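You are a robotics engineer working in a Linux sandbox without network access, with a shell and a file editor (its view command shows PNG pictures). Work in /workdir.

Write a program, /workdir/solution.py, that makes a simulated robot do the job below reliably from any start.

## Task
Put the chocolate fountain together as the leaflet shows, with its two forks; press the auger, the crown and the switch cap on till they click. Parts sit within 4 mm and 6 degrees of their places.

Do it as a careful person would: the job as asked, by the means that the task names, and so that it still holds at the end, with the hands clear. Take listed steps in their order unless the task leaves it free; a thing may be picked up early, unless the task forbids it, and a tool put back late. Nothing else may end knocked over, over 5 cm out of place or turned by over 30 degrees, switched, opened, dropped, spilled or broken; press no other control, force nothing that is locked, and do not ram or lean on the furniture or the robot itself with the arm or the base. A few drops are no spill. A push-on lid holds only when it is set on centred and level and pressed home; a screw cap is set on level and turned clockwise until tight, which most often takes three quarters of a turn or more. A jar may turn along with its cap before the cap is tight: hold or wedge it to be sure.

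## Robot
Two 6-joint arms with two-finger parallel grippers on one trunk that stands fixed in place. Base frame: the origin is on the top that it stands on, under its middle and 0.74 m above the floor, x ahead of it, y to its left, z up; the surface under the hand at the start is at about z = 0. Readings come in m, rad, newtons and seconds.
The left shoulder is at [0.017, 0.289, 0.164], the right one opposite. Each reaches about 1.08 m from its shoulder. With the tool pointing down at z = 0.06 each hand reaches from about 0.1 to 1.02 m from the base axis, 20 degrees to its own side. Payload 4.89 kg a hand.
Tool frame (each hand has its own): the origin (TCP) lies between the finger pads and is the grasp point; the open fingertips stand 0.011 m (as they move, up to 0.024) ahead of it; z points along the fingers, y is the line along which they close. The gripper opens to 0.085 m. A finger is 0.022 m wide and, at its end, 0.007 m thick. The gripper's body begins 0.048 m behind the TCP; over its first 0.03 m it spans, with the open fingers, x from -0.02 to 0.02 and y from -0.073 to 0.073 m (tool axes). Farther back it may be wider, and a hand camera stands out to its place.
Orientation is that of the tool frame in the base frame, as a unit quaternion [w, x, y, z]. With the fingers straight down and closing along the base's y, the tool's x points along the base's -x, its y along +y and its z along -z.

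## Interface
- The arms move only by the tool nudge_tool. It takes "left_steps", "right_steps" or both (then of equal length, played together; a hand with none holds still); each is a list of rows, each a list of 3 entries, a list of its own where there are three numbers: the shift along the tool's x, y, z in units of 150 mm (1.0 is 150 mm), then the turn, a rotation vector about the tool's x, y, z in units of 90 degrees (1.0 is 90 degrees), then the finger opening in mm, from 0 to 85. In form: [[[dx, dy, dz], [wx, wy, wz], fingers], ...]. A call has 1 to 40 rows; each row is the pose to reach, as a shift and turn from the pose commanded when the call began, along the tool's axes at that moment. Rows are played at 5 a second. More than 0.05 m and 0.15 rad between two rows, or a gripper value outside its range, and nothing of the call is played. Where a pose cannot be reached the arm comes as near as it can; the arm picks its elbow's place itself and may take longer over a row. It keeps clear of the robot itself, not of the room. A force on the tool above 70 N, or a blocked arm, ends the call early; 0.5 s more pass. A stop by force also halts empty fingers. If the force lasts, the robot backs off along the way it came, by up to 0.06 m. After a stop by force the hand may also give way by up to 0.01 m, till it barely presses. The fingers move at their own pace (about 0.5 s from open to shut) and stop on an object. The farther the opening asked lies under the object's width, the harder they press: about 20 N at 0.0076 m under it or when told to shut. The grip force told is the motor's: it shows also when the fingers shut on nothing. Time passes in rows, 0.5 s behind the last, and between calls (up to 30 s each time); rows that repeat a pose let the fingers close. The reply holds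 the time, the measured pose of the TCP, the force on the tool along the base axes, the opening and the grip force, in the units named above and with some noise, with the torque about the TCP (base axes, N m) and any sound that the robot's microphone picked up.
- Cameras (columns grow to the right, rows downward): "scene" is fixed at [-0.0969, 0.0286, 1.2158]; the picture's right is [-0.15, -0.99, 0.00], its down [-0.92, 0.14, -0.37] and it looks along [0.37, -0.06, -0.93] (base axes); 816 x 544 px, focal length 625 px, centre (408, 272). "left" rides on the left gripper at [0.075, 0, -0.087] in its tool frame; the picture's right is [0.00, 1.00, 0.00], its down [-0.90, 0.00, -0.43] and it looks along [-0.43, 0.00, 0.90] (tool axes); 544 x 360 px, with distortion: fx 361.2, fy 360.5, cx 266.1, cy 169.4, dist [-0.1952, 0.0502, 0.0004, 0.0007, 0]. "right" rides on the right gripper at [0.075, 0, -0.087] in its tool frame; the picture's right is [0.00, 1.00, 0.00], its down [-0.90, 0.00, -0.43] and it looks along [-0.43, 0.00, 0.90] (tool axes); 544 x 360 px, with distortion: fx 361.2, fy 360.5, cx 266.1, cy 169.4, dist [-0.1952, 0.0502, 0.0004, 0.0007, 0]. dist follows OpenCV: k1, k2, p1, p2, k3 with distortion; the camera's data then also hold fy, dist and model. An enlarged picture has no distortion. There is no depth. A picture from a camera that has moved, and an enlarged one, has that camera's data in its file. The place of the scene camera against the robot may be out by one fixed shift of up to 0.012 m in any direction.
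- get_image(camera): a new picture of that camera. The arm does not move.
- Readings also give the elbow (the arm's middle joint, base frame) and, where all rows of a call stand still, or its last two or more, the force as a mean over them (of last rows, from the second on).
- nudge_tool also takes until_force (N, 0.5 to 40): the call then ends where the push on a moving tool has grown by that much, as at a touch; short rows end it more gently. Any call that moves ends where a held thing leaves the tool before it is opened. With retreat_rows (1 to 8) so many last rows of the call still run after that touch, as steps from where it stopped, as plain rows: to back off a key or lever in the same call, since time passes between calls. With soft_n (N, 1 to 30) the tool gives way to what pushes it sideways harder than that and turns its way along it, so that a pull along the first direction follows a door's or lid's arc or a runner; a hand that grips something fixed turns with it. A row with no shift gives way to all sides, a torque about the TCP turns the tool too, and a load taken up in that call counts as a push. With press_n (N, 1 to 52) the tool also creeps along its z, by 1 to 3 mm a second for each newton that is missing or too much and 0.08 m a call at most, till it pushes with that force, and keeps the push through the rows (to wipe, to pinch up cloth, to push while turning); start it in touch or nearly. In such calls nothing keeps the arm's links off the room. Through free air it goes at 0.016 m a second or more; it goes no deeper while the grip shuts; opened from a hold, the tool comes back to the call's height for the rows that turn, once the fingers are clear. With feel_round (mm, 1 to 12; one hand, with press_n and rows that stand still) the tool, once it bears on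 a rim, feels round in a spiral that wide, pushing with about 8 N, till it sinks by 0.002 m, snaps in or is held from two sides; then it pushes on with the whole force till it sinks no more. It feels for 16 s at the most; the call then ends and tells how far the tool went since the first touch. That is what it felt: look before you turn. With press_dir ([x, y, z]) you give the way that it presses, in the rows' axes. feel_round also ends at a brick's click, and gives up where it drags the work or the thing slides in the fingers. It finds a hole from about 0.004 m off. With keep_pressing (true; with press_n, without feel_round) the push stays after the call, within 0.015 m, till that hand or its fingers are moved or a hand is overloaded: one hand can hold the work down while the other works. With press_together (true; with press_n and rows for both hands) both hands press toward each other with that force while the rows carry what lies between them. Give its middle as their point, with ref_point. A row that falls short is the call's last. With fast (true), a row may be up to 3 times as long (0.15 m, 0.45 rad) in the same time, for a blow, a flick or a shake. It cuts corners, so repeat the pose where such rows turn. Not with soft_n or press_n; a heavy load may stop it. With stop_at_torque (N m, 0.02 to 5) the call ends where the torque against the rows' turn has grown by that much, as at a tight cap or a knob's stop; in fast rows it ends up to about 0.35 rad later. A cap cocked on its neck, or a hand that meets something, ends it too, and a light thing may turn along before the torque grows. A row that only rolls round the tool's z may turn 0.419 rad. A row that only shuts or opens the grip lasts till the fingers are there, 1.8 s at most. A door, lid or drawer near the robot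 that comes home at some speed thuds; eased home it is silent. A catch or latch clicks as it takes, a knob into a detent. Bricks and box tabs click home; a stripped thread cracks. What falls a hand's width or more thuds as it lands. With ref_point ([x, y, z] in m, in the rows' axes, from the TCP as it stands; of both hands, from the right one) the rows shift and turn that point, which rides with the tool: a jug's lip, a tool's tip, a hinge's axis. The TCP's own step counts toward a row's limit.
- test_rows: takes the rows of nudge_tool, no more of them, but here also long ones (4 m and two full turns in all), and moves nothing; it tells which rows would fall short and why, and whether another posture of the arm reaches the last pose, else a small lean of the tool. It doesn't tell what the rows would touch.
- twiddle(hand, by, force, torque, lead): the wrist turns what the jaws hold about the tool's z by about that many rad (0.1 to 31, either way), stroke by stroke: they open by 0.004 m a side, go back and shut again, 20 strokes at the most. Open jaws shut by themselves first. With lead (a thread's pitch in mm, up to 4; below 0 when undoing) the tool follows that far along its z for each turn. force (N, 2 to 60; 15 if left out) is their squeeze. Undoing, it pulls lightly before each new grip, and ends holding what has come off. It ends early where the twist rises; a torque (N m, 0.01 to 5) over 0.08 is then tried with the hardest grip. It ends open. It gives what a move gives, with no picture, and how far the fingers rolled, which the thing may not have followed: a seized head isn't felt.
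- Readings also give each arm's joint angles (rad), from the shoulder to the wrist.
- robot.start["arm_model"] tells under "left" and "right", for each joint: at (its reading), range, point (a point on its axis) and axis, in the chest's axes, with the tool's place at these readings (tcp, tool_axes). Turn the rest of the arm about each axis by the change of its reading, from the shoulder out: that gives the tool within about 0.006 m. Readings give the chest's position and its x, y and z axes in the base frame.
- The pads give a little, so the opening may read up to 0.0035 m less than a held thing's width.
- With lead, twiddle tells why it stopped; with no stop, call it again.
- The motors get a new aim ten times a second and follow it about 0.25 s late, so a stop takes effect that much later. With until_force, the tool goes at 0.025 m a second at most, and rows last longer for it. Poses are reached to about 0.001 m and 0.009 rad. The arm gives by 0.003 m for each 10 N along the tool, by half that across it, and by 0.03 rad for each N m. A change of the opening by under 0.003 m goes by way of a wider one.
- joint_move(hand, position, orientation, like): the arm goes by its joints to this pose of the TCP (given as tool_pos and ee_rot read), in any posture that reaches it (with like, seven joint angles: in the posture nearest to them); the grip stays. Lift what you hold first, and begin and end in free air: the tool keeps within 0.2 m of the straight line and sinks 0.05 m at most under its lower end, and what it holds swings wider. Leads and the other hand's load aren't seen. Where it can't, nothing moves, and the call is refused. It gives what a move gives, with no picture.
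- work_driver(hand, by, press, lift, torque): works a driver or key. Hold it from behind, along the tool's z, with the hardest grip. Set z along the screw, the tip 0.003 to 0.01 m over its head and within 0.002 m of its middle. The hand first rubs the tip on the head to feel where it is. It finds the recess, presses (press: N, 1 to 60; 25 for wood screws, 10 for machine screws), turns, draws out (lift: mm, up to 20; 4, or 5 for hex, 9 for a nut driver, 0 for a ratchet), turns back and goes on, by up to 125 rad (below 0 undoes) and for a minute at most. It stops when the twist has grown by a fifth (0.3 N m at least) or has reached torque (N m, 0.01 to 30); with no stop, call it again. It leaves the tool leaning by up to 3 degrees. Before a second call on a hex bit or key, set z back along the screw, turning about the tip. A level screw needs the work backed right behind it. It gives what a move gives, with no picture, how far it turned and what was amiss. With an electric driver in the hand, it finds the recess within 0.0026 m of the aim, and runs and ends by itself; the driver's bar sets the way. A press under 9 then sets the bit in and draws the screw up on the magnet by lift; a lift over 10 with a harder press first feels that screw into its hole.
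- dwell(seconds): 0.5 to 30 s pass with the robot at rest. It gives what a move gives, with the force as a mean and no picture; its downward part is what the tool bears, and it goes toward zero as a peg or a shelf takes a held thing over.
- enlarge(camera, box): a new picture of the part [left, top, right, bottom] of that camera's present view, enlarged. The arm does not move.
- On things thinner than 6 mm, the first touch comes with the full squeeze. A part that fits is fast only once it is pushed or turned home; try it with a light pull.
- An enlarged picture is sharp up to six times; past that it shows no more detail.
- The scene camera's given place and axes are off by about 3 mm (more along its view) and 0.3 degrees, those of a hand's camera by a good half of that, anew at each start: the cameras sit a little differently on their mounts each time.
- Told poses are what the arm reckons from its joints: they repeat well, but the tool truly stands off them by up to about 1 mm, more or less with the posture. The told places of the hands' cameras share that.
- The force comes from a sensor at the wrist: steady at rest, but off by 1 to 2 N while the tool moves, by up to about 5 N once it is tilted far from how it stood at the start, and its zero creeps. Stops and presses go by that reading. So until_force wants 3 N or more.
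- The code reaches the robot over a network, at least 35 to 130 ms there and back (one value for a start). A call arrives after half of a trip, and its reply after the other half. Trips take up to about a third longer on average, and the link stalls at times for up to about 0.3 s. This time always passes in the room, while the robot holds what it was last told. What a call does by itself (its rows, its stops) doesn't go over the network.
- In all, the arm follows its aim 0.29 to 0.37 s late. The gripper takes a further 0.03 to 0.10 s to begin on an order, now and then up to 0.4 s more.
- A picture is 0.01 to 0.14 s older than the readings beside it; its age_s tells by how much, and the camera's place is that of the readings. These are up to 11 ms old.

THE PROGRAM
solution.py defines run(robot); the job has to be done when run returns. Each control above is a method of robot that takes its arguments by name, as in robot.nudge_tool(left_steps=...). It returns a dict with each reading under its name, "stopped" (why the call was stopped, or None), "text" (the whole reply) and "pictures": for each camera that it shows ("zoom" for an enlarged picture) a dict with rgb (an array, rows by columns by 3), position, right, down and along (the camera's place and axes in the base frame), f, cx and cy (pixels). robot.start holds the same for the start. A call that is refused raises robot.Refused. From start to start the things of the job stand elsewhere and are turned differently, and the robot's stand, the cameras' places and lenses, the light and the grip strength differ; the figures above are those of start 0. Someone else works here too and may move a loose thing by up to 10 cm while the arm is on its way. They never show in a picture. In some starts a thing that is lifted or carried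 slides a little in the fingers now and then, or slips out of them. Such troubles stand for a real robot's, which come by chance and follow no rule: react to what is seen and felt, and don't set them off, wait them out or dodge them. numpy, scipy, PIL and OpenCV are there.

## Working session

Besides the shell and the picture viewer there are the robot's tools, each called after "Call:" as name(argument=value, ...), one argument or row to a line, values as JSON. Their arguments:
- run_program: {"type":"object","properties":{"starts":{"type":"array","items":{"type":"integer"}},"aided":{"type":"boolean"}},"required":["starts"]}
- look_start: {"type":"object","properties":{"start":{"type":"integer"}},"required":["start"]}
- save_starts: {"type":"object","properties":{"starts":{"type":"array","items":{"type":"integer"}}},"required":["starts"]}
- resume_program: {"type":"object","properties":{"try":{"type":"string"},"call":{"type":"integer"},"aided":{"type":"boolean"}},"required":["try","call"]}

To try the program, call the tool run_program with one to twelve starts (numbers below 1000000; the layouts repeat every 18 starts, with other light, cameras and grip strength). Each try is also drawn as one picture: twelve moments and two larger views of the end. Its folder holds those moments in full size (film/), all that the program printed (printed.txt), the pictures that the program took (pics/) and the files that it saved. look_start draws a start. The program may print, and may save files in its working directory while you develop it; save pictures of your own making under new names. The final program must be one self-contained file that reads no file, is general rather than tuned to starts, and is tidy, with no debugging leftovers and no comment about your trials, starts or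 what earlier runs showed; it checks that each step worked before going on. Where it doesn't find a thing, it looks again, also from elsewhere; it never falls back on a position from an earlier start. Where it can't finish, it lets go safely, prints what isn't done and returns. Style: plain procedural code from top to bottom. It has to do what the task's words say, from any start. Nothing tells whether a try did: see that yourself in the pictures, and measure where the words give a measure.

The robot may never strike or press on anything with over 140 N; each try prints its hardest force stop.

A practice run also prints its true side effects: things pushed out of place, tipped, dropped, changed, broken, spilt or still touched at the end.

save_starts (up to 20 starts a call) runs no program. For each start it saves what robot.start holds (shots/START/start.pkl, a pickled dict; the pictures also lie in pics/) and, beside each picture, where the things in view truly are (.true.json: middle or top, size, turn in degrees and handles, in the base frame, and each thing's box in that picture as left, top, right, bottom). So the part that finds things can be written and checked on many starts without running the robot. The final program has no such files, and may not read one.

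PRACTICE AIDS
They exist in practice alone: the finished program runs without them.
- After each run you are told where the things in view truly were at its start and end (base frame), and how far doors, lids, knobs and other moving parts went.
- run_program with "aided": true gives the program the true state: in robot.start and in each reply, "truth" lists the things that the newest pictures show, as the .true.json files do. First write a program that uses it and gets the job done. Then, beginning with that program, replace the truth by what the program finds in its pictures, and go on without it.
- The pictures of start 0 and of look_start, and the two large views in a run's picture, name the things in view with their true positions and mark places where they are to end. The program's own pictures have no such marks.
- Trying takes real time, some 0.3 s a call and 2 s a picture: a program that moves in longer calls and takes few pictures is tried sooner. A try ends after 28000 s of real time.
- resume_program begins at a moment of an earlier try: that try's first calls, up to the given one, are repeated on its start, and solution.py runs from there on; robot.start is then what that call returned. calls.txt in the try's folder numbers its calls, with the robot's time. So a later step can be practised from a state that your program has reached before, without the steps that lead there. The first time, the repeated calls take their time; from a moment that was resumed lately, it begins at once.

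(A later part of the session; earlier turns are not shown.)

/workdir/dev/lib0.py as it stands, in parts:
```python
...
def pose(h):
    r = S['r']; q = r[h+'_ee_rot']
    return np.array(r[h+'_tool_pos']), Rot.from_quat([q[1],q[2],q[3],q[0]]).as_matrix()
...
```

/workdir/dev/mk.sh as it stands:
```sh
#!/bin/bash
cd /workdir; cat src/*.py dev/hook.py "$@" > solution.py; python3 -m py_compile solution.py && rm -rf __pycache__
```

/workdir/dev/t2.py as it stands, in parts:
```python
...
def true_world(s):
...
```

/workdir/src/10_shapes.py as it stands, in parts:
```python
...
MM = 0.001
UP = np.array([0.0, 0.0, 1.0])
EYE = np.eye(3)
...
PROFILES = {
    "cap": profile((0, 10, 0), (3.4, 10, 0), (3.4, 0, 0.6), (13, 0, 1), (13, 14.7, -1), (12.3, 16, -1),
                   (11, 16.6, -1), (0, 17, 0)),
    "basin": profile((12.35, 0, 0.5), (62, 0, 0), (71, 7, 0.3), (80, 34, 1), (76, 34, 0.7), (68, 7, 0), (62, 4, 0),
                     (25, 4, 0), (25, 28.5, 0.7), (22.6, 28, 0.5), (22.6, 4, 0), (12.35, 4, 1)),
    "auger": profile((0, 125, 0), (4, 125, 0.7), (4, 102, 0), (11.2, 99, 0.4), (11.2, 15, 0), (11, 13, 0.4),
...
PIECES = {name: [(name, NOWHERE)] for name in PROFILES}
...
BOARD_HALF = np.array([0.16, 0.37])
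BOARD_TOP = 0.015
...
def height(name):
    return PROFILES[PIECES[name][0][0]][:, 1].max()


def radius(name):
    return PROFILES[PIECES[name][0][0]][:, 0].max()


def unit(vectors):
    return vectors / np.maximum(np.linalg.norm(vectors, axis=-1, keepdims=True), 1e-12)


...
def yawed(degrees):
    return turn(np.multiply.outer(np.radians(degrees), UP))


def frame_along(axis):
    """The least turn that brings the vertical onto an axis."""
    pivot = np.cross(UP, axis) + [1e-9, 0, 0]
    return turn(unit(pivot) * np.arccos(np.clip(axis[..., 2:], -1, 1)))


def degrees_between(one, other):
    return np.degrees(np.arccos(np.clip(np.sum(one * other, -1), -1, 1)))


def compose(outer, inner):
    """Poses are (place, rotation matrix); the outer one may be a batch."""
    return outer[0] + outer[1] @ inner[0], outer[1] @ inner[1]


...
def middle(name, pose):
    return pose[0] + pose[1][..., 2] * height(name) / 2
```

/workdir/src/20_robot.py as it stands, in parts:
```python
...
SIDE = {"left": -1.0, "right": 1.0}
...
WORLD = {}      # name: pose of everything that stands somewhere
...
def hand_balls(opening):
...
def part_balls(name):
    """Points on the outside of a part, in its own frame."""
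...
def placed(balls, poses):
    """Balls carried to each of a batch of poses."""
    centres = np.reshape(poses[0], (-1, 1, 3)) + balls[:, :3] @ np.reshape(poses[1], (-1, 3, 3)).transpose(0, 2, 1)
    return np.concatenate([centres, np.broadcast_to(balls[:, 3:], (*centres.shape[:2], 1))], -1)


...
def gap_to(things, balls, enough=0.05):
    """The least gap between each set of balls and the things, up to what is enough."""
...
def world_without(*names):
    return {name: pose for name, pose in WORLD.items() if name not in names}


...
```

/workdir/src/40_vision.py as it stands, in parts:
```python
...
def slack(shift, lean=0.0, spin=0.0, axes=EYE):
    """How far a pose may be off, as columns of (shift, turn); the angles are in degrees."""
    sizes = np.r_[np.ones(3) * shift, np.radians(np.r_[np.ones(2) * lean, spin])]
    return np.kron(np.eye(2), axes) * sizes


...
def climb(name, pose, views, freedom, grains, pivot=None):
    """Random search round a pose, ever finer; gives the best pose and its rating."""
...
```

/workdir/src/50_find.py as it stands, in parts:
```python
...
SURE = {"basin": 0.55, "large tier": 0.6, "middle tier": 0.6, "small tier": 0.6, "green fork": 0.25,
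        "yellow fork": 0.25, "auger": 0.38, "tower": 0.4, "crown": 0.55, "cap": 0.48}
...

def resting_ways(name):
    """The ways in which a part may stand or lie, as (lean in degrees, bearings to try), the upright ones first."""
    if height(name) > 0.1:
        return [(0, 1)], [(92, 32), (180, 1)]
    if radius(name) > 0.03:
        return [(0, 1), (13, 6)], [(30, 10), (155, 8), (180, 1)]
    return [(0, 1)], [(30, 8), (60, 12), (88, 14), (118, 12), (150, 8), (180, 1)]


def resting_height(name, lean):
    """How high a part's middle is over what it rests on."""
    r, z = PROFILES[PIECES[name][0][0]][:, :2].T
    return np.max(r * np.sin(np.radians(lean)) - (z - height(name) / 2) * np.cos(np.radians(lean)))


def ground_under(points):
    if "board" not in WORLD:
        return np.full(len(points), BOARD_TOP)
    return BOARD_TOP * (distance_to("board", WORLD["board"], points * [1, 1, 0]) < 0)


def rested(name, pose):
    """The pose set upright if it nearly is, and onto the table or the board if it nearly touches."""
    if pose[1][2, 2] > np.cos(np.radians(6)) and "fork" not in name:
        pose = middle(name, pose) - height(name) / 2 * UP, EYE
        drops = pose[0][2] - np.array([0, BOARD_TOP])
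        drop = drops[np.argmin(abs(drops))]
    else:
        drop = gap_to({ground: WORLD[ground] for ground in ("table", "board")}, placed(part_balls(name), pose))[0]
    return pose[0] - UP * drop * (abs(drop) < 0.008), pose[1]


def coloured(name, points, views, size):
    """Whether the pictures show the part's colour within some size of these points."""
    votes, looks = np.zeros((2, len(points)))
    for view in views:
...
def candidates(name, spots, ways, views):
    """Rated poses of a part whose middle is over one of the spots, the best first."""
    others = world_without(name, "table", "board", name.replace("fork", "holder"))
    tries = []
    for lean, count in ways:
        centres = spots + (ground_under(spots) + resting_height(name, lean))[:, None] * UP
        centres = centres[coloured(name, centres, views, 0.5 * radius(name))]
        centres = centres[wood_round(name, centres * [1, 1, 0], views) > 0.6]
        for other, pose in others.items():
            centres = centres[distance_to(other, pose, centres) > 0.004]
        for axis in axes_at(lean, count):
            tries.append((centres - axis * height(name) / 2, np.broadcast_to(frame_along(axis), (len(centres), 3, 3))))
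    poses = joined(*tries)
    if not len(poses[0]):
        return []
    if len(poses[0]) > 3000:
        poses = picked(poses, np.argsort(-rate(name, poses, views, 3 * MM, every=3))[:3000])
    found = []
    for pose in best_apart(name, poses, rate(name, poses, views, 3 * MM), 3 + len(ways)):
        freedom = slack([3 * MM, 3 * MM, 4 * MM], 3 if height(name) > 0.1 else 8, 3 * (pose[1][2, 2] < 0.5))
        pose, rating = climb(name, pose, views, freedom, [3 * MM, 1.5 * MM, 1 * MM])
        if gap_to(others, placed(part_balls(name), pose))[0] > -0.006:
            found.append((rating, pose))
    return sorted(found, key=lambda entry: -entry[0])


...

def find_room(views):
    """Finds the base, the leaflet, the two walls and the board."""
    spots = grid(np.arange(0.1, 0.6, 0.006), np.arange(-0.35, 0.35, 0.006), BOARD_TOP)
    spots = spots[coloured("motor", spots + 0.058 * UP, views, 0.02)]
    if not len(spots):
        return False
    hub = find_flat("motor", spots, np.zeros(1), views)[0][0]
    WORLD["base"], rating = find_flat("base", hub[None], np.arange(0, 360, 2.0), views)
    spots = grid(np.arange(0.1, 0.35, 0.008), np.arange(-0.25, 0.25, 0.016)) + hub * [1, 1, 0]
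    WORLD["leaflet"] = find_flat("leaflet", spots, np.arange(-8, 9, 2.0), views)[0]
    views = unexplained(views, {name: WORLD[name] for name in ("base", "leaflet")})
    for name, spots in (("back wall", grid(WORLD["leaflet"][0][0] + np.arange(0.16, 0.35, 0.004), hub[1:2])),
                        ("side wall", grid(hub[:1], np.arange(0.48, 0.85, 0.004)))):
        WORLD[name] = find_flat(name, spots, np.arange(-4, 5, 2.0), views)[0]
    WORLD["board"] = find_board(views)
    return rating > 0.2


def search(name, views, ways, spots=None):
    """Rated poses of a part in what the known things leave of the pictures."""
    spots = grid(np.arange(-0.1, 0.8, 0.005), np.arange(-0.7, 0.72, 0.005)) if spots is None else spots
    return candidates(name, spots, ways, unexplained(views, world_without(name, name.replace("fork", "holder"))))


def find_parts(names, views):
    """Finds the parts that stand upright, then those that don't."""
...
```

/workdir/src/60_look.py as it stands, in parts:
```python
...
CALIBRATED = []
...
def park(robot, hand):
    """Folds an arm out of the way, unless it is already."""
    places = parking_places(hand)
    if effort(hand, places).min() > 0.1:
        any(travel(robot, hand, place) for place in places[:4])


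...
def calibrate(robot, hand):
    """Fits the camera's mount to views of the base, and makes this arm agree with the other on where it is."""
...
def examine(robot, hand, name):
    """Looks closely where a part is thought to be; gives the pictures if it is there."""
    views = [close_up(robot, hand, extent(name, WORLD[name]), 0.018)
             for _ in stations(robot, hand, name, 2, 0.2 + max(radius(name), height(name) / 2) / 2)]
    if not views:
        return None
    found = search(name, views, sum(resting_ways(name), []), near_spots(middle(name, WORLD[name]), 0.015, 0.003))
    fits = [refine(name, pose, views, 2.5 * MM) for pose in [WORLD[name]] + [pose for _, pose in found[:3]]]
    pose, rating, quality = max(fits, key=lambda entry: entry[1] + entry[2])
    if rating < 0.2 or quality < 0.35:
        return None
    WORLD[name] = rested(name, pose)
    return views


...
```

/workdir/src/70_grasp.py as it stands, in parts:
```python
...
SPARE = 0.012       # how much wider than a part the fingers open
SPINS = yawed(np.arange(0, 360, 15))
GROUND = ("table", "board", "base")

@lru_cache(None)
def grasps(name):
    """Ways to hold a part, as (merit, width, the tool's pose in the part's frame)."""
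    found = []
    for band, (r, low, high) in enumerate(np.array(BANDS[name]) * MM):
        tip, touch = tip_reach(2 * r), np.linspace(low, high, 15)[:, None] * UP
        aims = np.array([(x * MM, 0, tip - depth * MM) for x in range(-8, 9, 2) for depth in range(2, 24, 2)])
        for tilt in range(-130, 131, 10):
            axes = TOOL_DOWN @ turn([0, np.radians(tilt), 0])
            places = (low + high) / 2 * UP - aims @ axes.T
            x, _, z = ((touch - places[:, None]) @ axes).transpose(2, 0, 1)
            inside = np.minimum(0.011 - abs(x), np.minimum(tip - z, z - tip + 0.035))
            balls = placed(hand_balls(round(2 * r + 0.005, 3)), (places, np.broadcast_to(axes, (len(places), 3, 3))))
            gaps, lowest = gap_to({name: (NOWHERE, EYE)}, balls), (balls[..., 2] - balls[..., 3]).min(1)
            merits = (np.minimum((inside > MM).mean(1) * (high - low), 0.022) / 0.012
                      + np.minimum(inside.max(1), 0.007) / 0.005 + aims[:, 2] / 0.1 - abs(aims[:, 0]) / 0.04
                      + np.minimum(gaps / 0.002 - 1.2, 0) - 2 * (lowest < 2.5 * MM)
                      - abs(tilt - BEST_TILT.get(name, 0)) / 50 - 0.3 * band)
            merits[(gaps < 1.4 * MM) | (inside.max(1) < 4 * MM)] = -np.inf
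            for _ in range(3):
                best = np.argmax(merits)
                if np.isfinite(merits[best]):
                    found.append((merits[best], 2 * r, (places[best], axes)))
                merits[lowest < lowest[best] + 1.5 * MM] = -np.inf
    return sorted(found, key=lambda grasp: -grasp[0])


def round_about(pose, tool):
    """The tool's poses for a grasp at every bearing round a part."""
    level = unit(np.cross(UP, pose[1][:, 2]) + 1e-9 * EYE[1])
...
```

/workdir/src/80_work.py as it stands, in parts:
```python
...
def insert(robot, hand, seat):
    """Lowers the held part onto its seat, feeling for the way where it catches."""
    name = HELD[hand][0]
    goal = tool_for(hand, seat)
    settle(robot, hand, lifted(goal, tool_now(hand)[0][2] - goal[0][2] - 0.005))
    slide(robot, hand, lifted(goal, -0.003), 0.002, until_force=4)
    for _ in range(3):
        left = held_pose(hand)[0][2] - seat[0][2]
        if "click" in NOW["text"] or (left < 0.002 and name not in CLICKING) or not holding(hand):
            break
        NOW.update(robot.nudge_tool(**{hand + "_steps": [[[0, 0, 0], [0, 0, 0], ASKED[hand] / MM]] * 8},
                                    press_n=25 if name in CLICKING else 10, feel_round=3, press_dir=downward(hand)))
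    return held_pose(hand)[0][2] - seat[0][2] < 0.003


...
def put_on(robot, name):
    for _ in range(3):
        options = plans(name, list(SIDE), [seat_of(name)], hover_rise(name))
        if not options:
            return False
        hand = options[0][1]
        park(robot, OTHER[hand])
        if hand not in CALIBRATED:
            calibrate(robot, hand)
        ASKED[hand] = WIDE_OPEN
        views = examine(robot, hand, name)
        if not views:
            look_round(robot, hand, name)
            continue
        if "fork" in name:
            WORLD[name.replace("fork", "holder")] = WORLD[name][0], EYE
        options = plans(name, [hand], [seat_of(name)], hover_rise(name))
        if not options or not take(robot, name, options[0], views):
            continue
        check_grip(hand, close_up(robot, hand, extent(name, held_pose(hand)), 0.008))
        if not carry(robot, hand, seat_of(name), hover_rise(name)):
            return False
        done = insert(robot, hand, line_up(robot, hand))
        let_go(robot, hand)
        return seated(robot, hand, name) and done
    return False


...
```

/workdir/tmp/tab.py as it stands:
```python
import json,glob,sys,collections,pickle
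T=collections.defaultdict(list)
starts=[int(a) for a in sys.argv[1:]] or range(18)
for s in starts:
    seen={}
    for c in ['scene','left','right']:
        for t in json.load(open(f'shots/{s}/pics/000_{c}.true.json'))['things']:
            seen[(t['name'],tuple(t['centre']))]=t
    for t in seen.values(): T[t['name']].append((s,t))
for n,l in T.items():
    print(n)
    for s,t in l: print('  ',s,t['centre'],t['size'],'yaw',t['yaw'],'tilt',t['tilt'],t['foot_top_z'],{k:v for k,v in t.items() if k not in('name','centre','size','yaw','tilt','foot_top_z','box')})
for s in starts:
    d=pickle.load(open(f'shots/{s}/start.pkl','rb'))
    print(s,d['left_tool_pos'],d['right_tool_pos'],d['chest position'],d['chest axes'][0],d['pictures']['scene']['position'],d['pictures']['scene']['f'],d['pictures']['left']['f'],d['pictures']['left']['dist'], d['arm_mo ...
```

Call:
run_program(
  starts=[1,3],
)

```text
start 1: the program ran to its end; ended at 114 s after 78 calls; force stops 0; side effects: none; picture: runs/009_start1/film.png
truly, at the start (base frame, m): fountain basin middle [0.239, 0.285, 0.032], turned 175.0 degrees; fountain tower middle [0.458, 0.287, 0.08], turned -80.0 degrees; large tier middle [0.263, -0.255, 0.031], turned 33.0 degrees; middle tier middle [0.47, 0.174, 0.031], turned 90.0 degrees; small tier middle [0.557, -0.249, 0.016], turned 43.0 degrees; dipping fork middle [0.379, -0.23, 0.075], turned -90.0 degrees; dipping fork middle [0.429, -0.29, 0.075], turned -90.0 degrees; auger middle [0.468, -0.205, 0.078], turned -90.0 degrees; fountain crown middle [0.491, 0.015, 0.027], turned -14.0 degrees; switch cap middle [0.369, -0.129, 0.024], turned -141.0 degrees; fountain leaflet middle [0.641, 0.035, 0.133], turned -88.0 degrees;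 fountain base middle [0.333, 0.04, 0.056], turned -90.0 degrees; walnut board middle [0.353, 0.04, 0.033], turned -90.0 degrees
truly, at the end (base frame, m): fountain basin middle [0.239, 0.285, 0.032], turned 175.0 degrees; fountain tower middle [0.458, 0.287, 0.08], turned -80.0 degrees; large tier middle [0.263, -0.255, 0.031], turned 33.0 degrees; middle tier middle [0.47, 0.174, 0.031], turned 90.0 degrees; small tier middle [0.557, -0.249, 0.016], turned 43.0 degrees; dipping fork middle [0.379, -0.23, 0.075], turned -90.0 degrees; dipping fork middle [0.429, -0.29, 0.075], turned -90.0 degrees; auger middle [0.468, -0.205, 0.078], turned -90.0 degrees; fountain crown middle [0.491, 0.015, 0.027], turned -14.0 degrees; switch cap middle [0.403, -0.215, 0.024], turned -141.0 degrees
  30    31 survey #1  
  30    31 find_parts  basin [237. 283.  32.] 0.74; large tier [ 263. -259.   31.] 0.80; middle tier [470. 172.  31.] 0.77; small tier [ 558. -252.   16.] 0.73; green fork [ 380. -230.   75.] 0.42; yellow fork [ 432. -292.   75.] 0.48; auger [ 468. -209.   78.] 0.63; tower [456. 284.  80.] 0.41; crown [491.  12.  26.] 0.68; cap [ 369. -133.   24.] 0.60 (9s)
  47    70   calibrate #2 right mount [ 2.1  1.  -1.6 -0.2 -3.2  1.4] bias [ 0.   0.  -1.3] base [333.9  39.   15. ] t0.0 base q0.61 d[1.6 2.1 1.3] 
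  53    77   examine #3 right cap True mid [ 369.2 -129.8   23.5] t0.0: r0.50 q0.66 t4, r0.50 q0.66 t4, r0.50 q0.50 t39, r0.48 q0.56 t43 
  53    77   plans  cap right 1.5 
  61    90   take #4 cap False open 38.4/26.0 F0 cap q0.54 d[ 0.2  0.1 -1. ] | cap q0.54 d[ 0.2  0.5 -1.2]  
  67    98   examine #5 right cap False mid [ 369.4 -129.7   23.5] t0.0: r0.00 q0.11 t2 
  76   109   look_round #6 cap True [ 406.7 -221.7   17.4] t58.9 
  76   109   plans  cap none 
  76   109 put_on  ===== cap False (4s)
not done: cap
  78   114 cpu 17 s

start 3: the program ran to its end; ended at 29 s after 30 calls; force stops 0; side effects: none; picture: runs/009_start3/film.png
truly, at the start (base frame, m): fountain basin middle [0.342, 0.388, 0.032], turned -93.0 degrees; fountain tower middle [0.479, 0.378, 0.08], turned 17.0 degrees; large tier middle [0.259, -0.252, 0.031], turned 98.0 degrees; middle tier middle [0.451, 0.21, 0.031], turned -90.0 degrees; small tier middle [0.514, -0.332, 0.025], turned 174.0 degrees; dipping fork middle [0.379, -0.23, 0.075], turned -90.0 degrees; dipping fork middle [0.429, -0.29, 0.075], turned -90.0 degrees; auger middle [0.468, -0.205, 0.078], turned -90.0 degrees; fountain crown middle [0.483, -0.059, 0.027], turned 165.0 degrees; switch cap middle [0.236, 0.235, 0.024], turned 144.0 degrees; fountain leaflet middle [0.639, 0.12, 0.133], turned -93.0 degrees; fountain base middle [0.333, 0.04, 0.056], turned -90.0 degrees; walnut board middle [0.353, 0.04, 0.033], turned -90.0 degrees
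truly, at the end (base frame, m): fountain basin middle [0.342, 0.388, 0.032], turned -93.0 degrees; fountain tower middle [0.479, 0.378, 0.08], turned 17.0 degrees; large tier middle [0.259, -0.252, 0.031], turned 98.0 degrees; middle tier middle [0.451, 0.21, 0.031], turned -90.0 degrees; small tier middle [0.514, -0.332, 0.025], turned 174.0 degrees; dipping fork middle [0.379, -0.23, 0.075], turned -90.0 degrees; dipping fork middle [0.429, -0.29, 0.075], turned -90.0 degrees; auger middle [0.468, -0.205, 0.078], turned -90.0 degrees; fountain crown middle [0.483, -0.059, 0.027], turned 165.0 degrees; switch cap middle [0.236, 0.235, 0.024], turned 144.0 degrees
  30    29 survey #1  
  30    29 find_parts  basin [342. 389.  32.] 0.74; large tier [ 260. -254.   31.] 0.76; middle tier [452. 210.  31.] 0.78; small tier [ 518. -336.   17.] 0.65; green fork [ 381. -228.   75.] 0.40; yellow fork [ 434. -291.   75.] 0.51; auger [ 468. -207.   78.] 0.60; tower [483. 382.  80.] 0.41; crown [484. -60.  26.] 0.70; cap [235. 235.  15.] 0.56 (8s)
  30    29   plans  cap none 
  30    29 put_on  ===== cap False 
not done: cap
  30    29 cpu 12 s
```

```bash
cd /workdir && python3 tmp/tab.py | grep -A18 "^switch" | cut -c1-90 | grep -E " (2|12|13) \[" ; python3 tmp/tab.py 13 | grep -A2 -E "^(dipping|auger|small|large)" | cut -c1-80 | grep " 13 "; cat > dev/t3.py <<'E'
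__name__='x'
exec(open('/workdir/dev/t2.py').read())
def probe(n,spare,along=False):
    res=[]
    spins=yawed(np.arange(0,360,5)); pose=WORLD[n]; things=world_without(n,'table','board')
    for m,w,tool in grasps(n):
        level=unit(np.cross(UP,pose[1][:,2])+1e-9*EYE[1])
        P=compose((pose[0],np.stack([np.cross(level,pose[1][:,2]),level,pose[1][:,2]],-1)@spins),tool)
        g=2*gap_to({k:WORLD[k] for k in ('table','board')},placed(hand_balls(round(w,3)),P)); g0=g.copy()
        g[g>0.003]=0.05
        for up in (0,0.02,0.04,0.06,0.09,0.12):
            d=-P[1][...,2] if along else UP
            g=np.minimum(g,gap_to(things,placed(hand_balls(round(w+spare,3)),(P[0]+up*d,P[1]))))
        k=np.argmax(g); res.append((round(g[k]*1000,1),round(g0[k]*500,1),round(m,1),int(round(np.degrees(np.arctan2(tool[1][2,0],-tool[1][2,2])))),k*5))
    print(n,spare,along,[tuple(map(float,r)) for r in sorted(res,reverse=True)[:5]])
for s in (13,1,12):
    T=true_world(s)
    if s==1: WORLD['cap']=(np.array([0.403,-0.215,0.015]),EYE)
    print(s,WORLD['cap'][0])
    for sp,al in ((0.012,False),(0.006,False),(0.006,True)): probe('cap',sp,al)
E
python3 dev/t3.py
```

```text
   2 [0.51, -0.117, 0.024] [0.026, 0.026, 0.017] yaw 107.0 tilt 0 [0.015, 0.032] {}
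   12 [0.533, 0.194, 0.013] [0.026, 0.026, 0.017] yaw 90.0 tilt 87 [-0.005, 0.031] {}
   13 [0.42, -0.339, 0.024] [0.026, 0.026, 0.017] yaw 75.0 tilt 0 [0.015, 0.032] {}
   13 [0.267, -0.356, 0.031] [0.117, 0.115, 0.032] yaw -42.0 tilt 0 [0.015, 0.04
   13 [0.443, -0.22, 0.031] [0.077, 0.075, 0.032] yaw -90.0 tilt 0 [0.015, 0.047
   13 [0.379, -0.33, 0.075] [0.012, 0.012, 0.12] yaw -90.0 tilt 1 [0.015, 0.135]
   13 [0.43, -0.39, 0.075] [0.012, 0.012, 0.12] yaw -90.0 tilt 1 [0.015, 0.135] 
   13 [0.468, -0.305, 0.078] [0.023, 0.022, 0.125] yaw -90.0 tilt 0 [0.015, 0.14
13 [ 0.42   -0.339   0.0155]
cap 0.012 False [(-0.3, 4.3, 2.0, -10.0, 225.0), (-0.5, 5.9, 2.3, 0.0, 335.0), (-0.5, 3.8, 2.4, 0.0, 335.0), (-1.5, 3.3, 1.0, 60.0, 175.0), (-2.7, 2.7, 2.1, -10.0, 225.0)]
cap 0.006 False [(0.5, 4.3, 2.0, -10.0, 225.0), (-0.5, 5.9, 2.3, 0.0, 335.0), (-0.5, 3.8, 2.4, 0.0, 335.0), (-1.5, 2.7, 2.1, -10.0, 225.0), (-1.7, 3.3, 1.0, 60.0, 165.0)]
cap 0.006 True [(0.5, 4.3, 2.0, -10.0, 225.0), (-0.5, 5.9, 2.3, 0.0, 335.0), (-0.5, 3.8, 2.4, 0.0, 335.0), (-1.5, 2.7, 2.1, -10.0, 225.0), (-1.7, 3.3, 1.0, 60.0, 165.0)]
1 [ 0.403 -0.215  0.015]
cap 0.012 False [(6.5, 3.8, 2.0, 10.0, 45.0), (5.0, 2.2, 2.1, 10.0, 45.0), (3.7, 2.8, 1.0, 60.0, 215.0), (2.9, 2.5, 1.2, 50.0, 210.0), (1.0, 5.4, 2.3, 0.0, 50.0)]
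cap 0.006 False [(4.8, 3.8, 2.0, 10.0, 45.0), (4.2, 2.2, 2.1, 10.0, 40.0), (2.2, 2.5, 1.2, 50.0, 210.0), (2.0, 2.8, 1.0, 60.0, 215.0), (1.0, 5.4, 2.3, 0.0, 50.0)]
cap 0.006 True [(4.8, 3.8, 2.0, 10.0, 45.0), (4.2, 2.2, 2.1, 10.0, 40.0), (2.2, 2.5, 1.2, 50.0, 210.0), (1.8, 2.8, 1.0, 60.0, 215.0), (1.0, 5.4, 2.3, 0.0, 50.0)]
12 [0.5245 0.194  0.0126]
cap 0.012 False [(11.9, 2.0, -0.9, 80.0, 170.0), (11.9, 2.0, -0.9, -80.0, 350.0), (11.8, 1.7, -1.1, 80.0, 170.0), (11.8, 1.7, -1.1, -80.0, 350.0), (11.2, 2.8, -1.3, 90.0, 175.0)]
cap 0.006 False [(14.3, 2.0, -0.9, 80.0, 170.0), (14.3, 2.0, -0.9, -80.0, 350.0), (14.1, 2.8, -1.3, 90.0, 175.0), (14.1, 2.8, -1.3, -90.0, 355.0), (14.1, 2.7, -1.1, 90.0, 175.0)]
cap 0.006 True [(14.3, 2.0, -0.9, 80.0, 170.0), (14.3, 2.0, -0.9, -80.0, 350.0), (14.1, 2.8, -1.3, 90.0, 175.0), (14.1, 2.8, -1.3, -90.0, 355.0), (14.1, 2.7, -1.1, 90.0, 175.0)]
```

```bash
cd /workdir && cat > dev/ed.py <<'E'
def sub(f,a,b):
    s=open(f).read(); assert a in s,(f,a); open(f,'w').write(s.replace(a,b))
def redef(f,name,new):
    import re
    s=open(f).read()
    m=re.search(r'^(@lru_cache\(None\)\n)?def '+name+r'\(.*?(?=^(def |@lru|# ----|[A-Z_]+ = )|\Z)',s,re.S|re.M); assert m,(f,name)
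    open(f,'w').write(s[:m.start()]+(new.strip('\n')+'\n\n\n' if new else '')+s[m.end():])
E
python3 - <<'E'
exec(open('dev/ed.py').read())
f='src/50_find.py'
redef(f,'resting_ways','''
@lru_cache(None)
def steady_leans(name):
    """The leans at which a part rests on level ground, in degrees."""
    corners = PROFILES[PIECES[name][0][0]][:, :2] / MM
    hull = cv2.convexHull(np.float32(np.r_[corners, corners * [-1, 1]]))[:, 0]
    sides = np.roll(hull, -1, 0) - hull
    side = max((side for side in sides if side[1] > 5), key=np.linalg.norm)
    return 0, round(np.degrees(np.arctan2(side[1], side[0]))), 180


def resting_ways(name):
    """The ways in which a part may stand or lie, as (lean in degrees, bearings to try), the upright ones first."""
    lying = steady_leans(name)[1]
    if height(name) > 0.1:
        return [(0, 1)], [(lying, 32)] + [(180, 1)] * (name == "tower")
    if radius(name) > 0.03:
        return [(0, 1), (13, 6)], [(30, 10), (lying, 10), (160, 6), (180, 1)]
    return [(0, 1)], [(30, 8), (55, 10), (lying, 14), (118, 12), (150, 8), (180, 1)]


def likelihood(name, pose):
    """A weight on a pose's rating: things mostly stand upright, and lean oddly only at the board's edge."""
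    lean = degrees_between(pose[1][:, 2], UP)
    odd = np.abs(lean - np.array(steady_leans(name))).min() > 8
    at_edge = abs((abs((middle(name, pose) - WORLD["board"][0]) @ WORLD["board"][1])[:2] - BOARD_HALF).max()) < (
        max(radius(name), height(name) / 2) + 0.01)
    return 1.0 if lean < 8 else 0.93 if at_edge or not odd else 0.75
''')
redef(f,'rested','''
def rested(name, pose):
    """The pose at the steady lean that it nearly has, and on the table or the board if it nearly touches."""
    axis, centre = pose[1][:, 2], middle(name, pose)
    for lean in steady_leans(name):
        levels = resting_height(name, lean) + np.array([0, BOARD_TOP])
        level = levels[np.argmin(abs(centre[2] - levels))]
        if abs(degrees_between(axis, UP) - lean) < (3 if height(name) > 0.1 else 6) and abs(centre[2] - level) < 0.006:
            if "fork" not in name:
                axis = unit(axis * [1, 1, 0]) * np.sin(np.radians(lean)) + np.cos(np.radians(lean)) * UP
            return centre * [1, 1, 0] + level * UP - axis * height(name) / 2, frame_along(axis)
    sunk = gap_to({ground: WORLD[ground] for ground in ("table", "board")}, placed(part_balls(name), pose))[0]
    return pose[0] - np.clip(sunk + MM, -0.004, 0) * UP, pose[1]
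''')
sub(f,'''        freedom = slack([3 * MM, 3 * MM, 4 * MM], 3 if height(name) > 0.1 else 8, 3 * (pose[1][2, 2] < 0.5))
        pose, rating = climb(name, pose, views, freedom, [3 * MM, 1.5 * MM, 1 * MM])
        if gap_to(others, placed(part_balls(name), pose))[0] > -0.006:
            found.append((rating, pose))
''','''        level = abs(pose[1][2, 2]) > 0.999
        freedom = slack([3 * MM, 3 * MM, 1.5 * MM]) if level else slack(3 * MM, 3 if height(name) > 0.1 else 8, 4)
        pose, rating = climb(name, pose, views, freedom, [3 * MM, 1.5 * MM, 1 * MM])
        if gap_to(others, placed(part_balls(name), pose))[0] > -0.006:
            found.append((rating * likelihood(name, pose), pose))
''')
sub(f,'''    if "board" not in WORLD:
        return np.full(len(points), BOARD_TOP)
''','')
sub('src/60_look.py','''key=lambda entry: entry[1] + entry[2])''','''key=lambda entry: (entry[1] + entry[2]) * likelihood(name, entry[0]))''')
sub('src/80_work.py','''        if not options:
            return False
        hand = options[0][1]
''','''        hand = options[0][1] if options else "left" if WORLD[name][0][1] > 0 else "right"
''')
sub('src/80_work.py','''    find_room(views)
    find_parts(list(SURE), views)
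''','''    find_room(views)
    find_parts(list(SURE), views)
    for hand in SIDE:
        calibrate(robot, hand)
        park(robot, hand)
''')
sub('src/80_work.py','''        if hand not in CALIBRATED:
            calibrate(robot, hand)
''','')
sub('src/80_work.py','for _ in range(3):\n        options','for _ in range(5):\n        options')
sub('src/70_grasp.py','np.arange(0, 360, 15)','np.arange(0, 360, 10)')
E
python3 -c "
exec(open('/workdir/dev/off.py').read())
print({n:steady_leans(n) for n in SURE})"; dev/mk.sh
```

```text
{'basin': (0, 72, 180), 'large tier': (0, 138, 180), 'middle tier': (0, 131, 180), 'small tier': (0, 121, 180), 'green fork': (0, 89, 180), 'yellow fork': (0, 89, 180), 'auger': (0, 90, 180), 'tower': (0, 95, 180), 'crown': (0, 75, 180), 'cap': (0, 90, 180)}
```

Call:
run_program(
  starts=[3,7],
)

```text
start 3: the program ran to its end; ended at 694 s after 313 calls; force stops 0; side effects: none; picture: runs/010_start3/film.png
truly, at the start (base frame, m): fountain basin middle [0.342, 0.388, 0.032], turned -93.0 degrees; fountain tower middle [0.479, 0.378, 0.08], turned 17.0 degrees; large tier middle [0.259, -0.252, 0.031], turned 98.0 degrees; middle tier middle [0.451, 0.21, 0.031], turned -90.0 degrees; small tier middle [0.514, -0.332, 0.025], turned 174.0 degrees; dipping fork middle [0.379, -0.23, 0.075], turned -90.0 degrees; dipping fork middle [0.429, -0.29, 0.075], turned -90.0 degrees; auger middle [0.468, -0.205, 0.078], turned -90.0 degrees; fountain crown middle [0.483, -0.059, 0.027], turned 165.0 degrees; switch cap middle [0.236, 0.235, 0.024], turned 144.0 degrees; fountain leaflet middle [0.639, 0.12, 0.133], turned -93.0 degrees; fountain base middle [0.333, 0.04, 0.056], turned -90.0 degrees; walnut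 board middle [0.353, 0.04, 0.033], turned -90.0 degrees
truly, at the end (base frame, m): fountain basin middle [0.335, 0.038, 0.09], turned -113.0 degrees; fountain tower middle [0.336, 0.038, 0.142], turned -35.0 degrees; large tier middle [0.336, 0.039, 0.123], turned 16.0 degrees; middle tier middle [0.336, 0.038, 0.153], turned -122.0 degrees; small tier middle [0.335, 0.038, 0.181], turned -145.0 degrees; dipping fork middle [0.337, -0.149, 0.027], turned 162.0 degrees; dipping fork middle [0.429, -0.29, 0.075], turned -90.0 degrees; auger middle [0.336, 0.038, 0.148], turned -62.0 degrees; fountain crown middle [0.336, 0.038, 0.211], turned 158.0 degrees; switch cap middle [0.338, 0.144, 0.04], turned 124.0 degrees
.53 d[-0.4  0.2 -0. ] 
 276   543     > {'until_force': 4} [334.4  40.5 237.7] F [1.2 0.2 3.2] o50.6 heard: snap
 277   546     > {'press_n': 25, 'feel_round': 3} [335.1  38.9 236.7] F [1.3 2.4 8. ] o50.6 the left tool went since the first touch: [0.001, -0.0018, -0.0011]
 278   564     > {'press_n': 25, 'feel_round': 3} [336.7  38.  234.7] F [-0.5  0.9  8.2] o49.9 the left tool went since the first touch: [0.0019, -0.001, -0.0019]
 279   580     > {'press_n': 25, 'feel_round': 3} [338.5  38.5 232.9] F [-2.6 -1.2  7.9] o49.6 the left tool went since the first touch: [0.0015, 0.0007, -0.0016]
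 279   597   insert  True off [ 4.2 -2.4 -6.3] 
 282   601   seated #51 crown True crown q0.51 d[ 1.4 -1.9 -0.4] 
 282   601 put_on  ===== crown True 
 288   610   examine #52 left green fork True mid [ 379.4 -230.6   75. ] t1.1: r0.39 q0.46 t1, r0.39 q0.46 t1, r0.34 q0.46 t7 
 288   610   plans  green fork left 3.4 
 297   627   take #53 green fork True open 12.2/12.0 F28 green fork q0.53 d[ 0.1 -0.3 -0.8] | green fork q0.57 d[-0.  -0.2 -0.4] grip [ -0.5   0.  119.9] ty0.3 tx-0.0 
 298   627   check_grip #54 True grip [ -0.9  -0.5 119.4] ty0.3 tx0.1 green fork q0.52 d[-0.1 -0.6  0.4] | green fork q0.54 d[-0.3  0.1  0.1] 
 301   630     check_grip #55 True grip [ -2.2  -0.9 119.8] ty0.6 tx0.2 green fork q0.49 d[ 0.5 -1.3 -0.4] | green fork q0.41 d[-0.  -0.2  0.3] 
 301   630   line_up #56 seat [308.6 -68.   28. ] t0.0 part [310.6 -69.1  91.3] t0.5 sleeve q0.31 d[-0.4  0.1 -0. ] 
 305   633     > {'until_force': 4} [308.7 -66.7 199.3] F [0.5 0.2 1.4] o12.2 stopped in row 6 (left hand): the force on the tool changed by as much as was asked; the commanded pose now lies on the row's line, as far along as the tool got
 306   635     > {'press_n': 10, 'feel_round': 3} [309.1 -69.5 197.9] F [3.  0.7 6.7] o12.2 the left tool went since the first touch: [0.0002, -0.0026, -0.0015]
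 307   652     > {'press_n': 10, 'feel_round': 3} [311.8 -70.7 196.5] F [-0.2  0.4  8.9] o12.2 the left tool went since the first touch: [0.0027, -0.0011, -0.0014]
 308   669     > {'press_n': 10, 'feel_round': 3} [310.7 -68.8 195.6] F [ 0.8 -1.   8.7] o12.2 the left tool went since the first touch: [-0.0011, 0.0017, -0.001]
 308   686   insert  False off [ 2.8 -2.6 47.2] 
 309   686   > {} [310.6 -68.7 195.6] F [0.2 0.1 0. ] o25.6 heard: thud
 311   690   seated #57 green fork False green fork q0.27 d[-0.6 -1.  -0.1] 
 311   690 put_on  ===== green fork False 
not done: green fork
 313   694 cpu 55 s

start 7: the program ran to its end; ended at 215 s after 145 calls; force stops 0; side effects: none; picture: runs/010_start7/film.png
truly, at the start (base frame, m): fountain basin middle [0.232, 0.316, 0.032], turned 10.0 degrees; fountain tower middle [0.423, 0.34, 0.08], turned -109.0 degrees; middle tier middle [0.451, 0.21, 0.031], turned -90.0 degrees; small tier middle [0.477, -0.044, 0.031], turned -149.0 degrees; dipping fork middle [0.379, -0.23, 0.075], turned -90.0 degrees; dipping fork middle [0.429, -0.29, 0.075], turned -90.0 degrees; auger middle [0.468, -0.205, 0.078], turned -90.0 degrees; fountain crown middle [0.21, 0.044, 0.027], turned -94.0 degrees; switch cap middle [0.212, -0.019, 0.024], turned -159.0 degrees; fountain leaflet middle [0.64, 0.04, 0.133], turned -90.0 degrees; fountain base middle [0.333, 0.04, 0.056], turned -90.0 degrees; walnut board middle [0.353, 0.04, 0.033], turned -90.0 degrees
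truly, at the end (base frame, m): fountain basin middle [0.232, 0.316, 0.032], turned 10.0 degrees; fountain tower middle [0.423, 0.34, 0.08], turned -109.0 degrees; large tier middle [0.262, -0.277, 0.031], turned -15.0 degrees; middle tier middle [0.451, 0.21, 0.031], turned -90.0 degrees; small tier middle [0.477, -0.044, 0.031], turned -149.0 degrees; dipping fork middle [0.379, -0.23, 0.075], turned -90.0 degrees; dipping fork middle [0.429, -0.29, 0.075], turned -90.0 degrees; auger middle [0.468, -0.205, 0.078], turned -90.0 degrees; fountain crown middle [0.21, 0.044, 0.027], turned -94.0 degrees; switch cap middle [0.212, -0.019, 0.024], turned -159.0 degrees
  30    31 survey #1  
  30    31 find_parts  basin [226. 314.  32.] 0.69; large tier [ 261. -281.   31.] 0.72; middle tier [448. 206.  31.] 0.68; small tier [477. -48.  31.] 0.67; green fork [ 380. -233.   75.] 0.30; yellow fork [ 431. -293.   75.] 0.39; auger [ 467. -210.   78.] 0.48; tower [418. 337.  80.] 0.37; crown [205.  43.  33.] 0.49; cap [ 707. -197.   13.] 0.34 (18s)
  47    78 calibrate #2 left mount [-0.6  2.5  2.5  4.6  6.6  1.1] bias [0.  0.  1.8] base [330.7  38.2  15. ] t0.0 base q0.31 d[-0.1  1.3 -1.8] 
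  64   108 calibrate #3 right mount [0.8 0.1 1.3 2.9 4.3 1.1] bias [-2.1 -1.1 -1.2] base [330.7  38.2  15. ] t0.0 base q0.54 d[2.1 1.1 1.2] 
  66   113   plans  cap none 
  72   120   examine #4 right cap False mid [ 706.8 -197.    13. ] t90.0: r-0.01 q0.11 t93 
  81   129   look_round #5 cap True [ 557.4 -356.1   18.2] t107.2 
  81   129   plans  cap none 
  87   137   examine #6 right cap False mid [ 549.9 -352.8   15.7] t107.2: r0.00 q0.09 t105 
  96   150   look_round #7 cap True [ 467.8 -202.2   28. ] t90.0 
  96   150   plans  cap none 
 102   158   examine #8 right cap False mid [ 469.8 -193.9   28. ] t90.0: r0.03 q0.17 t94, r0.06 q0.31 t85, r0.04 q0.26 t86, r0.02 q0.21 t116 
 113   169   look_round #9 cap True [ 480.8 -202.    32.6] t120.7 
 113   169   plans  cap none 
 119   180   examine #10 right cap False mid [ 474.5 -198.2   28.2] t120.7: r0.02 q0.19 t114 
 128   191   look_round #11 cap True [495.9 -34.5  28. ] t90.0 
 128   191   plans  cap none 
 134   201   examine #12 right cap False mid [504.4 -34.   28. ] t90.0: r0.03 q0.20 t93 
 143   211   look_round #13 cap True [ 465.6 -203.5   28. ] t90.0 
 143   211 put_on  ===== cap False (8s)
not done: cap
 145   215 cpu 32 s
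```

```bash
cd /workdir && head -92 runs/010_start3/printed.txt | grep -v plans | cut -c1-230 | sed 's/stopped in row \([0-9]*\) .*asked.*/STOP row \1/; s/the \(left\|right\) tool went since the first touch/went/'
```

```text
  30    29 survey #1  
  30    29 find_parts  basin [342. 388.  32.] 0.70; large tier [ 260. -254.   31.] 0.75; middle tier [452. 210.  31.] 0.75; small tier [ 516. -335.   24.] 0.60; green fork [ 381. -231.   75.] 0.36; yellow fork [ 431. -292.   75.] 
  47    76 calibrate #2 left mount [-1.6 -1.3 -3.9 -3.6  1.8  0.6] bias [ 0.   0.  -0.7] base [333.1  39.4  15. ] t0.0 base q0.56 d[-0.   0.3  0.7] 
  64   105 calibrate #3 right mount [0.2 1.4 0.6 5.  1.8 0.6] bias [-0.1 -0.2 -1.1] base [333.1  39.4  15. ] t0.0 base q0.61 d[0.1 0.2 1.1] 
  74   124   examine #4 right cap True mid [236.2 234.3  23.5] t0.0: r0.50 q0.67 t4, r0.49 q0.66 t4, r0.44 q0.54 t175, r0.42 q0.47 t47 
  81   137   take #5 cap True open 25.6/26.0 F28 cap q0.57 d[ 0.1  0.2 -0.3] | cap q0.66 d[ 0.2  0.7 -0.8] grip [ 0.  -0.  29.6] ty0.2 tx-0.0 
  82   137   check_grip #6 True grip [-1.6 -0.5 31.6] ty0.3 tx0.0 cap q0.85 d[ 1.3  1.1 -1.9] | cap q0.76 d[ 0.  -0.2  0.2] 
  85   140     check_grip #7 True grip [-2.  -0.7 32.4] ty0.3 tx0.0 cap q0.85 d[ 0.4  0.2 -0.9] | cap q0.82 d[-0.3 -0.7  1.2] 
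  85   140   line_up #8 seat [333.6 145.9  29. ] t0.0 part [333.6 143.9  53. ] t0.3 switch q0.61 d[0.3 1.5 0.1] 
  89   143     > {'until_force': 4} [332.3 145.6  62.9] F [0.2 0.4 0.7] o25.6 STOP row 12
  90   146     > {'press_n': 25, 'feel_round': 3} [331.5 147.5  59.9] F [1.3 0.  1.8] o25.6 went: [-0.0008, 0.0015, -0.0027] / heard: snap / stopped in row 8 (right hand): it sank and bears aga
  91   152     > {'press_n': 25, 'feel_round': 3} [333.2 144.4  58.8] F [ 4.5 -0.5  8.3] o25.6 went: [0.0015, -0.0028, -0.001]
  92   170     > {'press_n': 25, 'feel_round': 3} [334.4 147.7  58. ] F [-4.7 -1.1  6.6] o25.6 went: [0.0011, 0.0032, -0.0009]
  92   187   insert  True off [ 2.1  2.3 -4.5] 
  95   191   seated #9 cap True cap q0.36 d[-0.2 -0.4  0.3] 
  95   191 put_on  ===== cap True 
 101   200   examine #10 right basin True mid [341.8 387.   32. ] t0.0: r0.75 q0.63 t0 
 108   213   take #11 basin True open 52.8/50.0 F27 basin q0.58 d[ 0.1  0.2 -0. ] | basin q0.64 d[ 0.1  0.4 -0.2] grip [-0.1  0.  30.3] ty-0.3 tx-0.0 
 109   213   check_grip #12 True grip [-0.7 -0.3 30.5] ty-0.4 tx-0.0 basin q0.62 d[ 0.6  0.4 -0.2] | basin q0.58 d[ 0.1 -0.2  0.2] 
 112   217     check_grip #13 True grip [-0.7 -0.6 31.1] ty-0.4 tx-0.1 basin q0.62 d[ 0.1 -0.2 -0.6] | basin q0.61 d[ 0.1 -0.1  0.4] 
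 112   217   line_up #14 seat [332.8  39.5  73. ] t0.0 part [334.7  39.2 109.9] t0.1 motor q0.33 d[-0.3  0.1 -0. ] 
 116   221     > {'until_force': 4} [331.3  40.  104.4] F [-0.2 -0.3 -2. ] o52.8 STOP row 19
 116   226   insert  True off [-0.4  0.4 -0.8] 
 119   229   seated #15 basin True basin q0.64 d[-0.8  0.5 -0.6] 
 119   229 put_on  ===== basin True 
 125   237   examine #16 right auger True mid [ 468.5 -205.7   77.5] t0.0: r0.49 q0.49 t0, r0.49 q0.50 t0, r0.10 q0.14 t92, r0.08 q0.15 t91 
 132   251   take #17 auger True open 8.0/8.0 F27 auger q0.50 d[-0.2  0.1  1. ] | auger q0.53 d[0.3 0.1 0.2] grip [  1.2  -0.  132.1] ty-0.4 tx-0.0 
 133   251   check_grip #18 True grip [  1.5  -0.1 130.9] ty-0.8 tx-0.1 auger q0.68 d[-0.3 -0.1  1.3] | auger q0.66 d[-0.1 -0.   0.2] 
 136   255     check_grip #19 True grip [  2.2  -0.4 130.9] ty-1.0 tx-0.2 auger q0.65 d[-0.3 -0.7 -0.1] | auger q0.62 d[-0.3 -0.1 -0. ] 
 136   255   line_up #20 seat [333.2  40.7  85. ] t0.0 part [333.1  39.  120.9] t0.6 motor q0.66 d[0.1 1.3 0. ] 
 140   258     > {'until_force': 4} [332.6  41.5 218.1] F [-0.1  0.  -3. ] o8.0 heard: snap / STOP row 18
 141   262     > {'press_n': 25, 'feel_round': 3} [334.9  43.6 217.6] F [-4.4  3.5  6.8] o8.0 went: [0.0023, 0.0022, -0.0006]
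 142   280     > {'press_n': 25, 'feel_round': 3} [334.   44.3 217.7] F [-0.1 -0.8  0.3] o8.0 went: [-0.001, 0.0004, 0.0] / stopped in row 8 (right hand): it sank and bears again, or is held fr
 143   292     > {'press_n': 25, 'feel_round': 3} [333.2  42.9 217.5] F [ 0.2 -3.6  1.7] o8.0 went: [-0.0008, -0.0013, -0.0001] / stopped in row 8 (right hand): it sank and bears again, or is h
 143   303   insert  True off [ 1.  -1.6  0.6] 
 146   307   seated #21 auger True auger q0.58 d[ 0.5 -0.2 -0.2] 
 146   307 put_on  ===== auger True 
 154   322   examine #22 left tower True mid [479.1 377.1  80. ] t0.0: r0.38 q0.59 t0, r0.38 q0.59 t0, r0.38 q0.59 t0, r0.19 q0.24 t179 
 161   337   take #23 tower True open 34.9/34.0 F28 tower q0.58 d[-0.   0.  -0.7] | tower q0.61 d[-0.2  0.1 -0.2] grip [ 0.4  0.  98.9] ty0.0 tx-0.0 
 162   337   check_grip #24 True grip [ 1.1 -0.6 98.5] ty-0.0 tx0.1 tower q0.43 d[-0.6 -0.7  0.4] | tower q0.40 d[ 0.3 -0.3  0.1] 
 165   343     check_grip #25 True grip [ -0.3  -0.6 100. ] ty0.3 tx-0.4 tower q0.50 d[ 0.1 -0.6  0.4] | tower q0.64 d[-0.4 -0.2  0.2] 
 165   343   line_up #26 seat [334.5  39.6  77. ] t0.0 part [333.   38.6 220.8] t0.8 basin q0.43 d[ 2.1 -0.4  0.4] 
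 170   355     > {'until_force': 4} [335.8  40.3 176.8] F [0.1 0.2 1.2] o34.9 STOP row 32
 170   362   insert  True off [ 0.1 -0.5 -0.9] 
 173   366   seated #27 tower True tower q0.62 d[ 2.1 -0.2  0.6] 
 173   366 put_on  ===== tower True (8s)
 181   377   examine #28 right large tier True mid [ 259.3 -252.8   31. ] t0.0: r0.76 q0.88 t0, r0.76 q0.88 t0, r0.76 q0.88 t0, r0.76 q0.88 t0 
 188   389   take #29 large tier True open 48.0/48.2 F28 large tier q0.79 d[-0.1 -0.1 -0.6] | large tier q0.88 d[-0.2 -0.2 -0.4] grip [-24.4   0.   37.3] ty40.0 tx-0.0 
 189   389   check_grip #30 True grip [-24.5  -0.6  38.1] ty39.8 tx0.0 large tier q0.84 d[ 0.1 -0.7 -0.7] | large tier q0.84 d[ 0.1 -0.1  0.5] 
 192   396     check_grip #31 True grip [-25.2  -0.   37.3] ty39.9 tx-0.0 large tier q0.76 d[ 1.1 -0.2  0.1] | large tier q0.75 d[0.1 0.  0.3] 
 192   396   line_up #32 seat [334.5  39.6 106. ] t0.0 part [336.1  39.6 224.9] t0.3 tower q0.44 d[ 0.  -0.   0.1] 
 197   408     > {'until_force': 4} [337.9  37.2 152.4] F [-0.7  1.  -0.7] o48.0 STOP row 18
 197   412   insert  True off [-0.5  0.5  0.6] 
 200   417   seated #33 large tier True large tier q0.76 d[-0.8  0.3  0.5] 
 200   417 put_on  ===== large tier True (3s)
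 208   429   examine #34 left middle tier True mid [451.2 209.3  31. ] t0.0: r0.76 q0.81 t0, r0.76 q0.81 t0, r0.76 q0.81 t0, r0.76 q0.81 t0 
 215   441   take #35 middle tier True open 43.2/43.4 F28 middle tier q0.72 d[-0.2 -0.  -0.8] | middle tier q0.85 d[-0.3 -0.1 -0.2] grip [-16.5   0.   41.7] ty30.1 tx-0.0 
 216   441   check_grip #36 True grip [-16.8  -1.2  42.6] ty30.2 tx-0.1 middle tier q0.74 d[-0.5 -1.1 -0.9] | middle tier q0.64 d[-0.2 -0.6  0.1] 
 219   446     check_grip #37 True grip [-17.2  -0.8  42.1] ty30.3 tx-0.2 middle tier q0.65 d[ 0.7 -0.1  0.3] | middle tier q0.67 d[0.1 0.2 0.1] 
 219   446   line_up #38 seat [334.2  39.3 135. ] t0.0 part [335.2  38.  224.2] t0.2 tower q0.45 d[-0.3 -0.3  0.2] 
 224   458     > {'until_force': 4} [339.9  35.8 182.2] F [ 0.7 -0.5 -0.8] o43.2 STOP row 5
 224   460   insert  True off [ 0.4 -0.1  1.5] 
 227   464   seated #39 middle tier True middle tier q0.49 d[ 0.2 -0.4  1.2] 
 227   464 put_on  ===== middle tier True (4s)
 235   476   examine #40 right small tier True mid [ 514.7 -333.1   24.6] t13.8: r0.72 q0.75 t14, r0.72 q0.75 t14, r0.72 q0.75 t14, r0.72 q0.75 t14 
 242   491   take #41 small tier True open 38.7/38.4 F28 small tier q0.67 d[-0.1  0.  -0. ] | small tier q0.79 d[-0.3  0.1  0.3] grip [-18.3   0.   40.7] ty29.8 tx-0.0 
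 243   491   check_grip #42 True grip [-18.1   0.   41.1] ty29.6 tx-0.1 small tier q0.70 d[-0.3  0.3 -0.1] | small tier q0.70 d[ 0.1 -0.   0.4] 
 246   497     check_grip #43 True grip [-18.3  -0.3  41.1] ty29.6 tx-0.1 small tier q0.52 d[ 0.2 -0.3 -0.1] | small tier q0.56 d[-0.1  0.  -0.3] 
 246   497   line_up #44 seat [334.6  39.6 164. ] t0.0 part [336.4  40.  225.2] t0.3 tower q0.43 d[ 0.1 -0.1  0.2] 
 250   500     > {'until_force': 4} [338.5  40.5 210.9] F [0.1 0.3 0.5] o38.7 STOP row 31
 250   507   insert  True off [-0.2  0.3  1. ] 
 253   511   seated #45 small tier True small tier q0.43 d[-0.4 -0.1  0.1] 
 253   511 put_on  ===== small tier True (4s)
 261   523   examine #46 left crown True mid [483.2 -59.6  26.5] t0.0: r0.68 q0.69 t1, r0.68 q0.69 t1, r0.36 q0.27 t143, r0.37 q0.26 t141 
 268   535   take #47 crown True open 50.6/50.0 F28 crown q0.63 d[ 0.  -0.1 -0.2] | crown q0.72 d[ 0.2 -0.4 -0.9] grip [-0.3  0.  37.7] ty-0.1 tx-0.0 
 269   535   check_grip #48 True grip [-0.5 -0.9 39.2] ty-0.2 tx0.0 crown q0.69 d[-0.5 -0.8 -1.4] | crown q0.70 d[-0.2 -0.1  0.3] 
 272   540     check_grip #49 True grip [-0.2 -0.8 39.6] ty-0.3 tx-0.0 crown q0.66 d[-0.1  0.2 -0.4] | crown q0.43 d[-0.5  0.4  0.7] 
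 272   540   line_up #50 seat [334.1  39.9 199. ] t0.0 part [333.2  39.1 223.6] t0.2 tower q0.53 d[-0.4  0.2 -0. ] 
 276   543     > {'until_force': 4} [334.4  40.5 237.7] F [1.2 0.2 3.2] o50.6 heard: snap
 277   546     > {'press_n': 25, 'feel_round': 3} [335.1  38.9 236.7] F [1.3 2.4 8. ] o50.6 went: [0.001, -0.0018, -0.0011]
 278   564     > {'press_n': 25, 'feel_round': 3} [336.7  38.  234.7] F [-0.5  0.9  8.2] o49.9 went: [0.0019, -0.001, -0.0019]
 279   580     > {'press_n': 25, 'feel_round': 3} [338.5  38.5 232.9] F [-2.6 -1.2  7.9] o49.6 went: [0.0015, 0.0007, -0.0016]
 279   597   insert  True off [ 4.2 -2.4 -6.3] 
 282   601   seated #51 crown True crown q0.51 d[ 1.4 -1.9 -0.4] 
```

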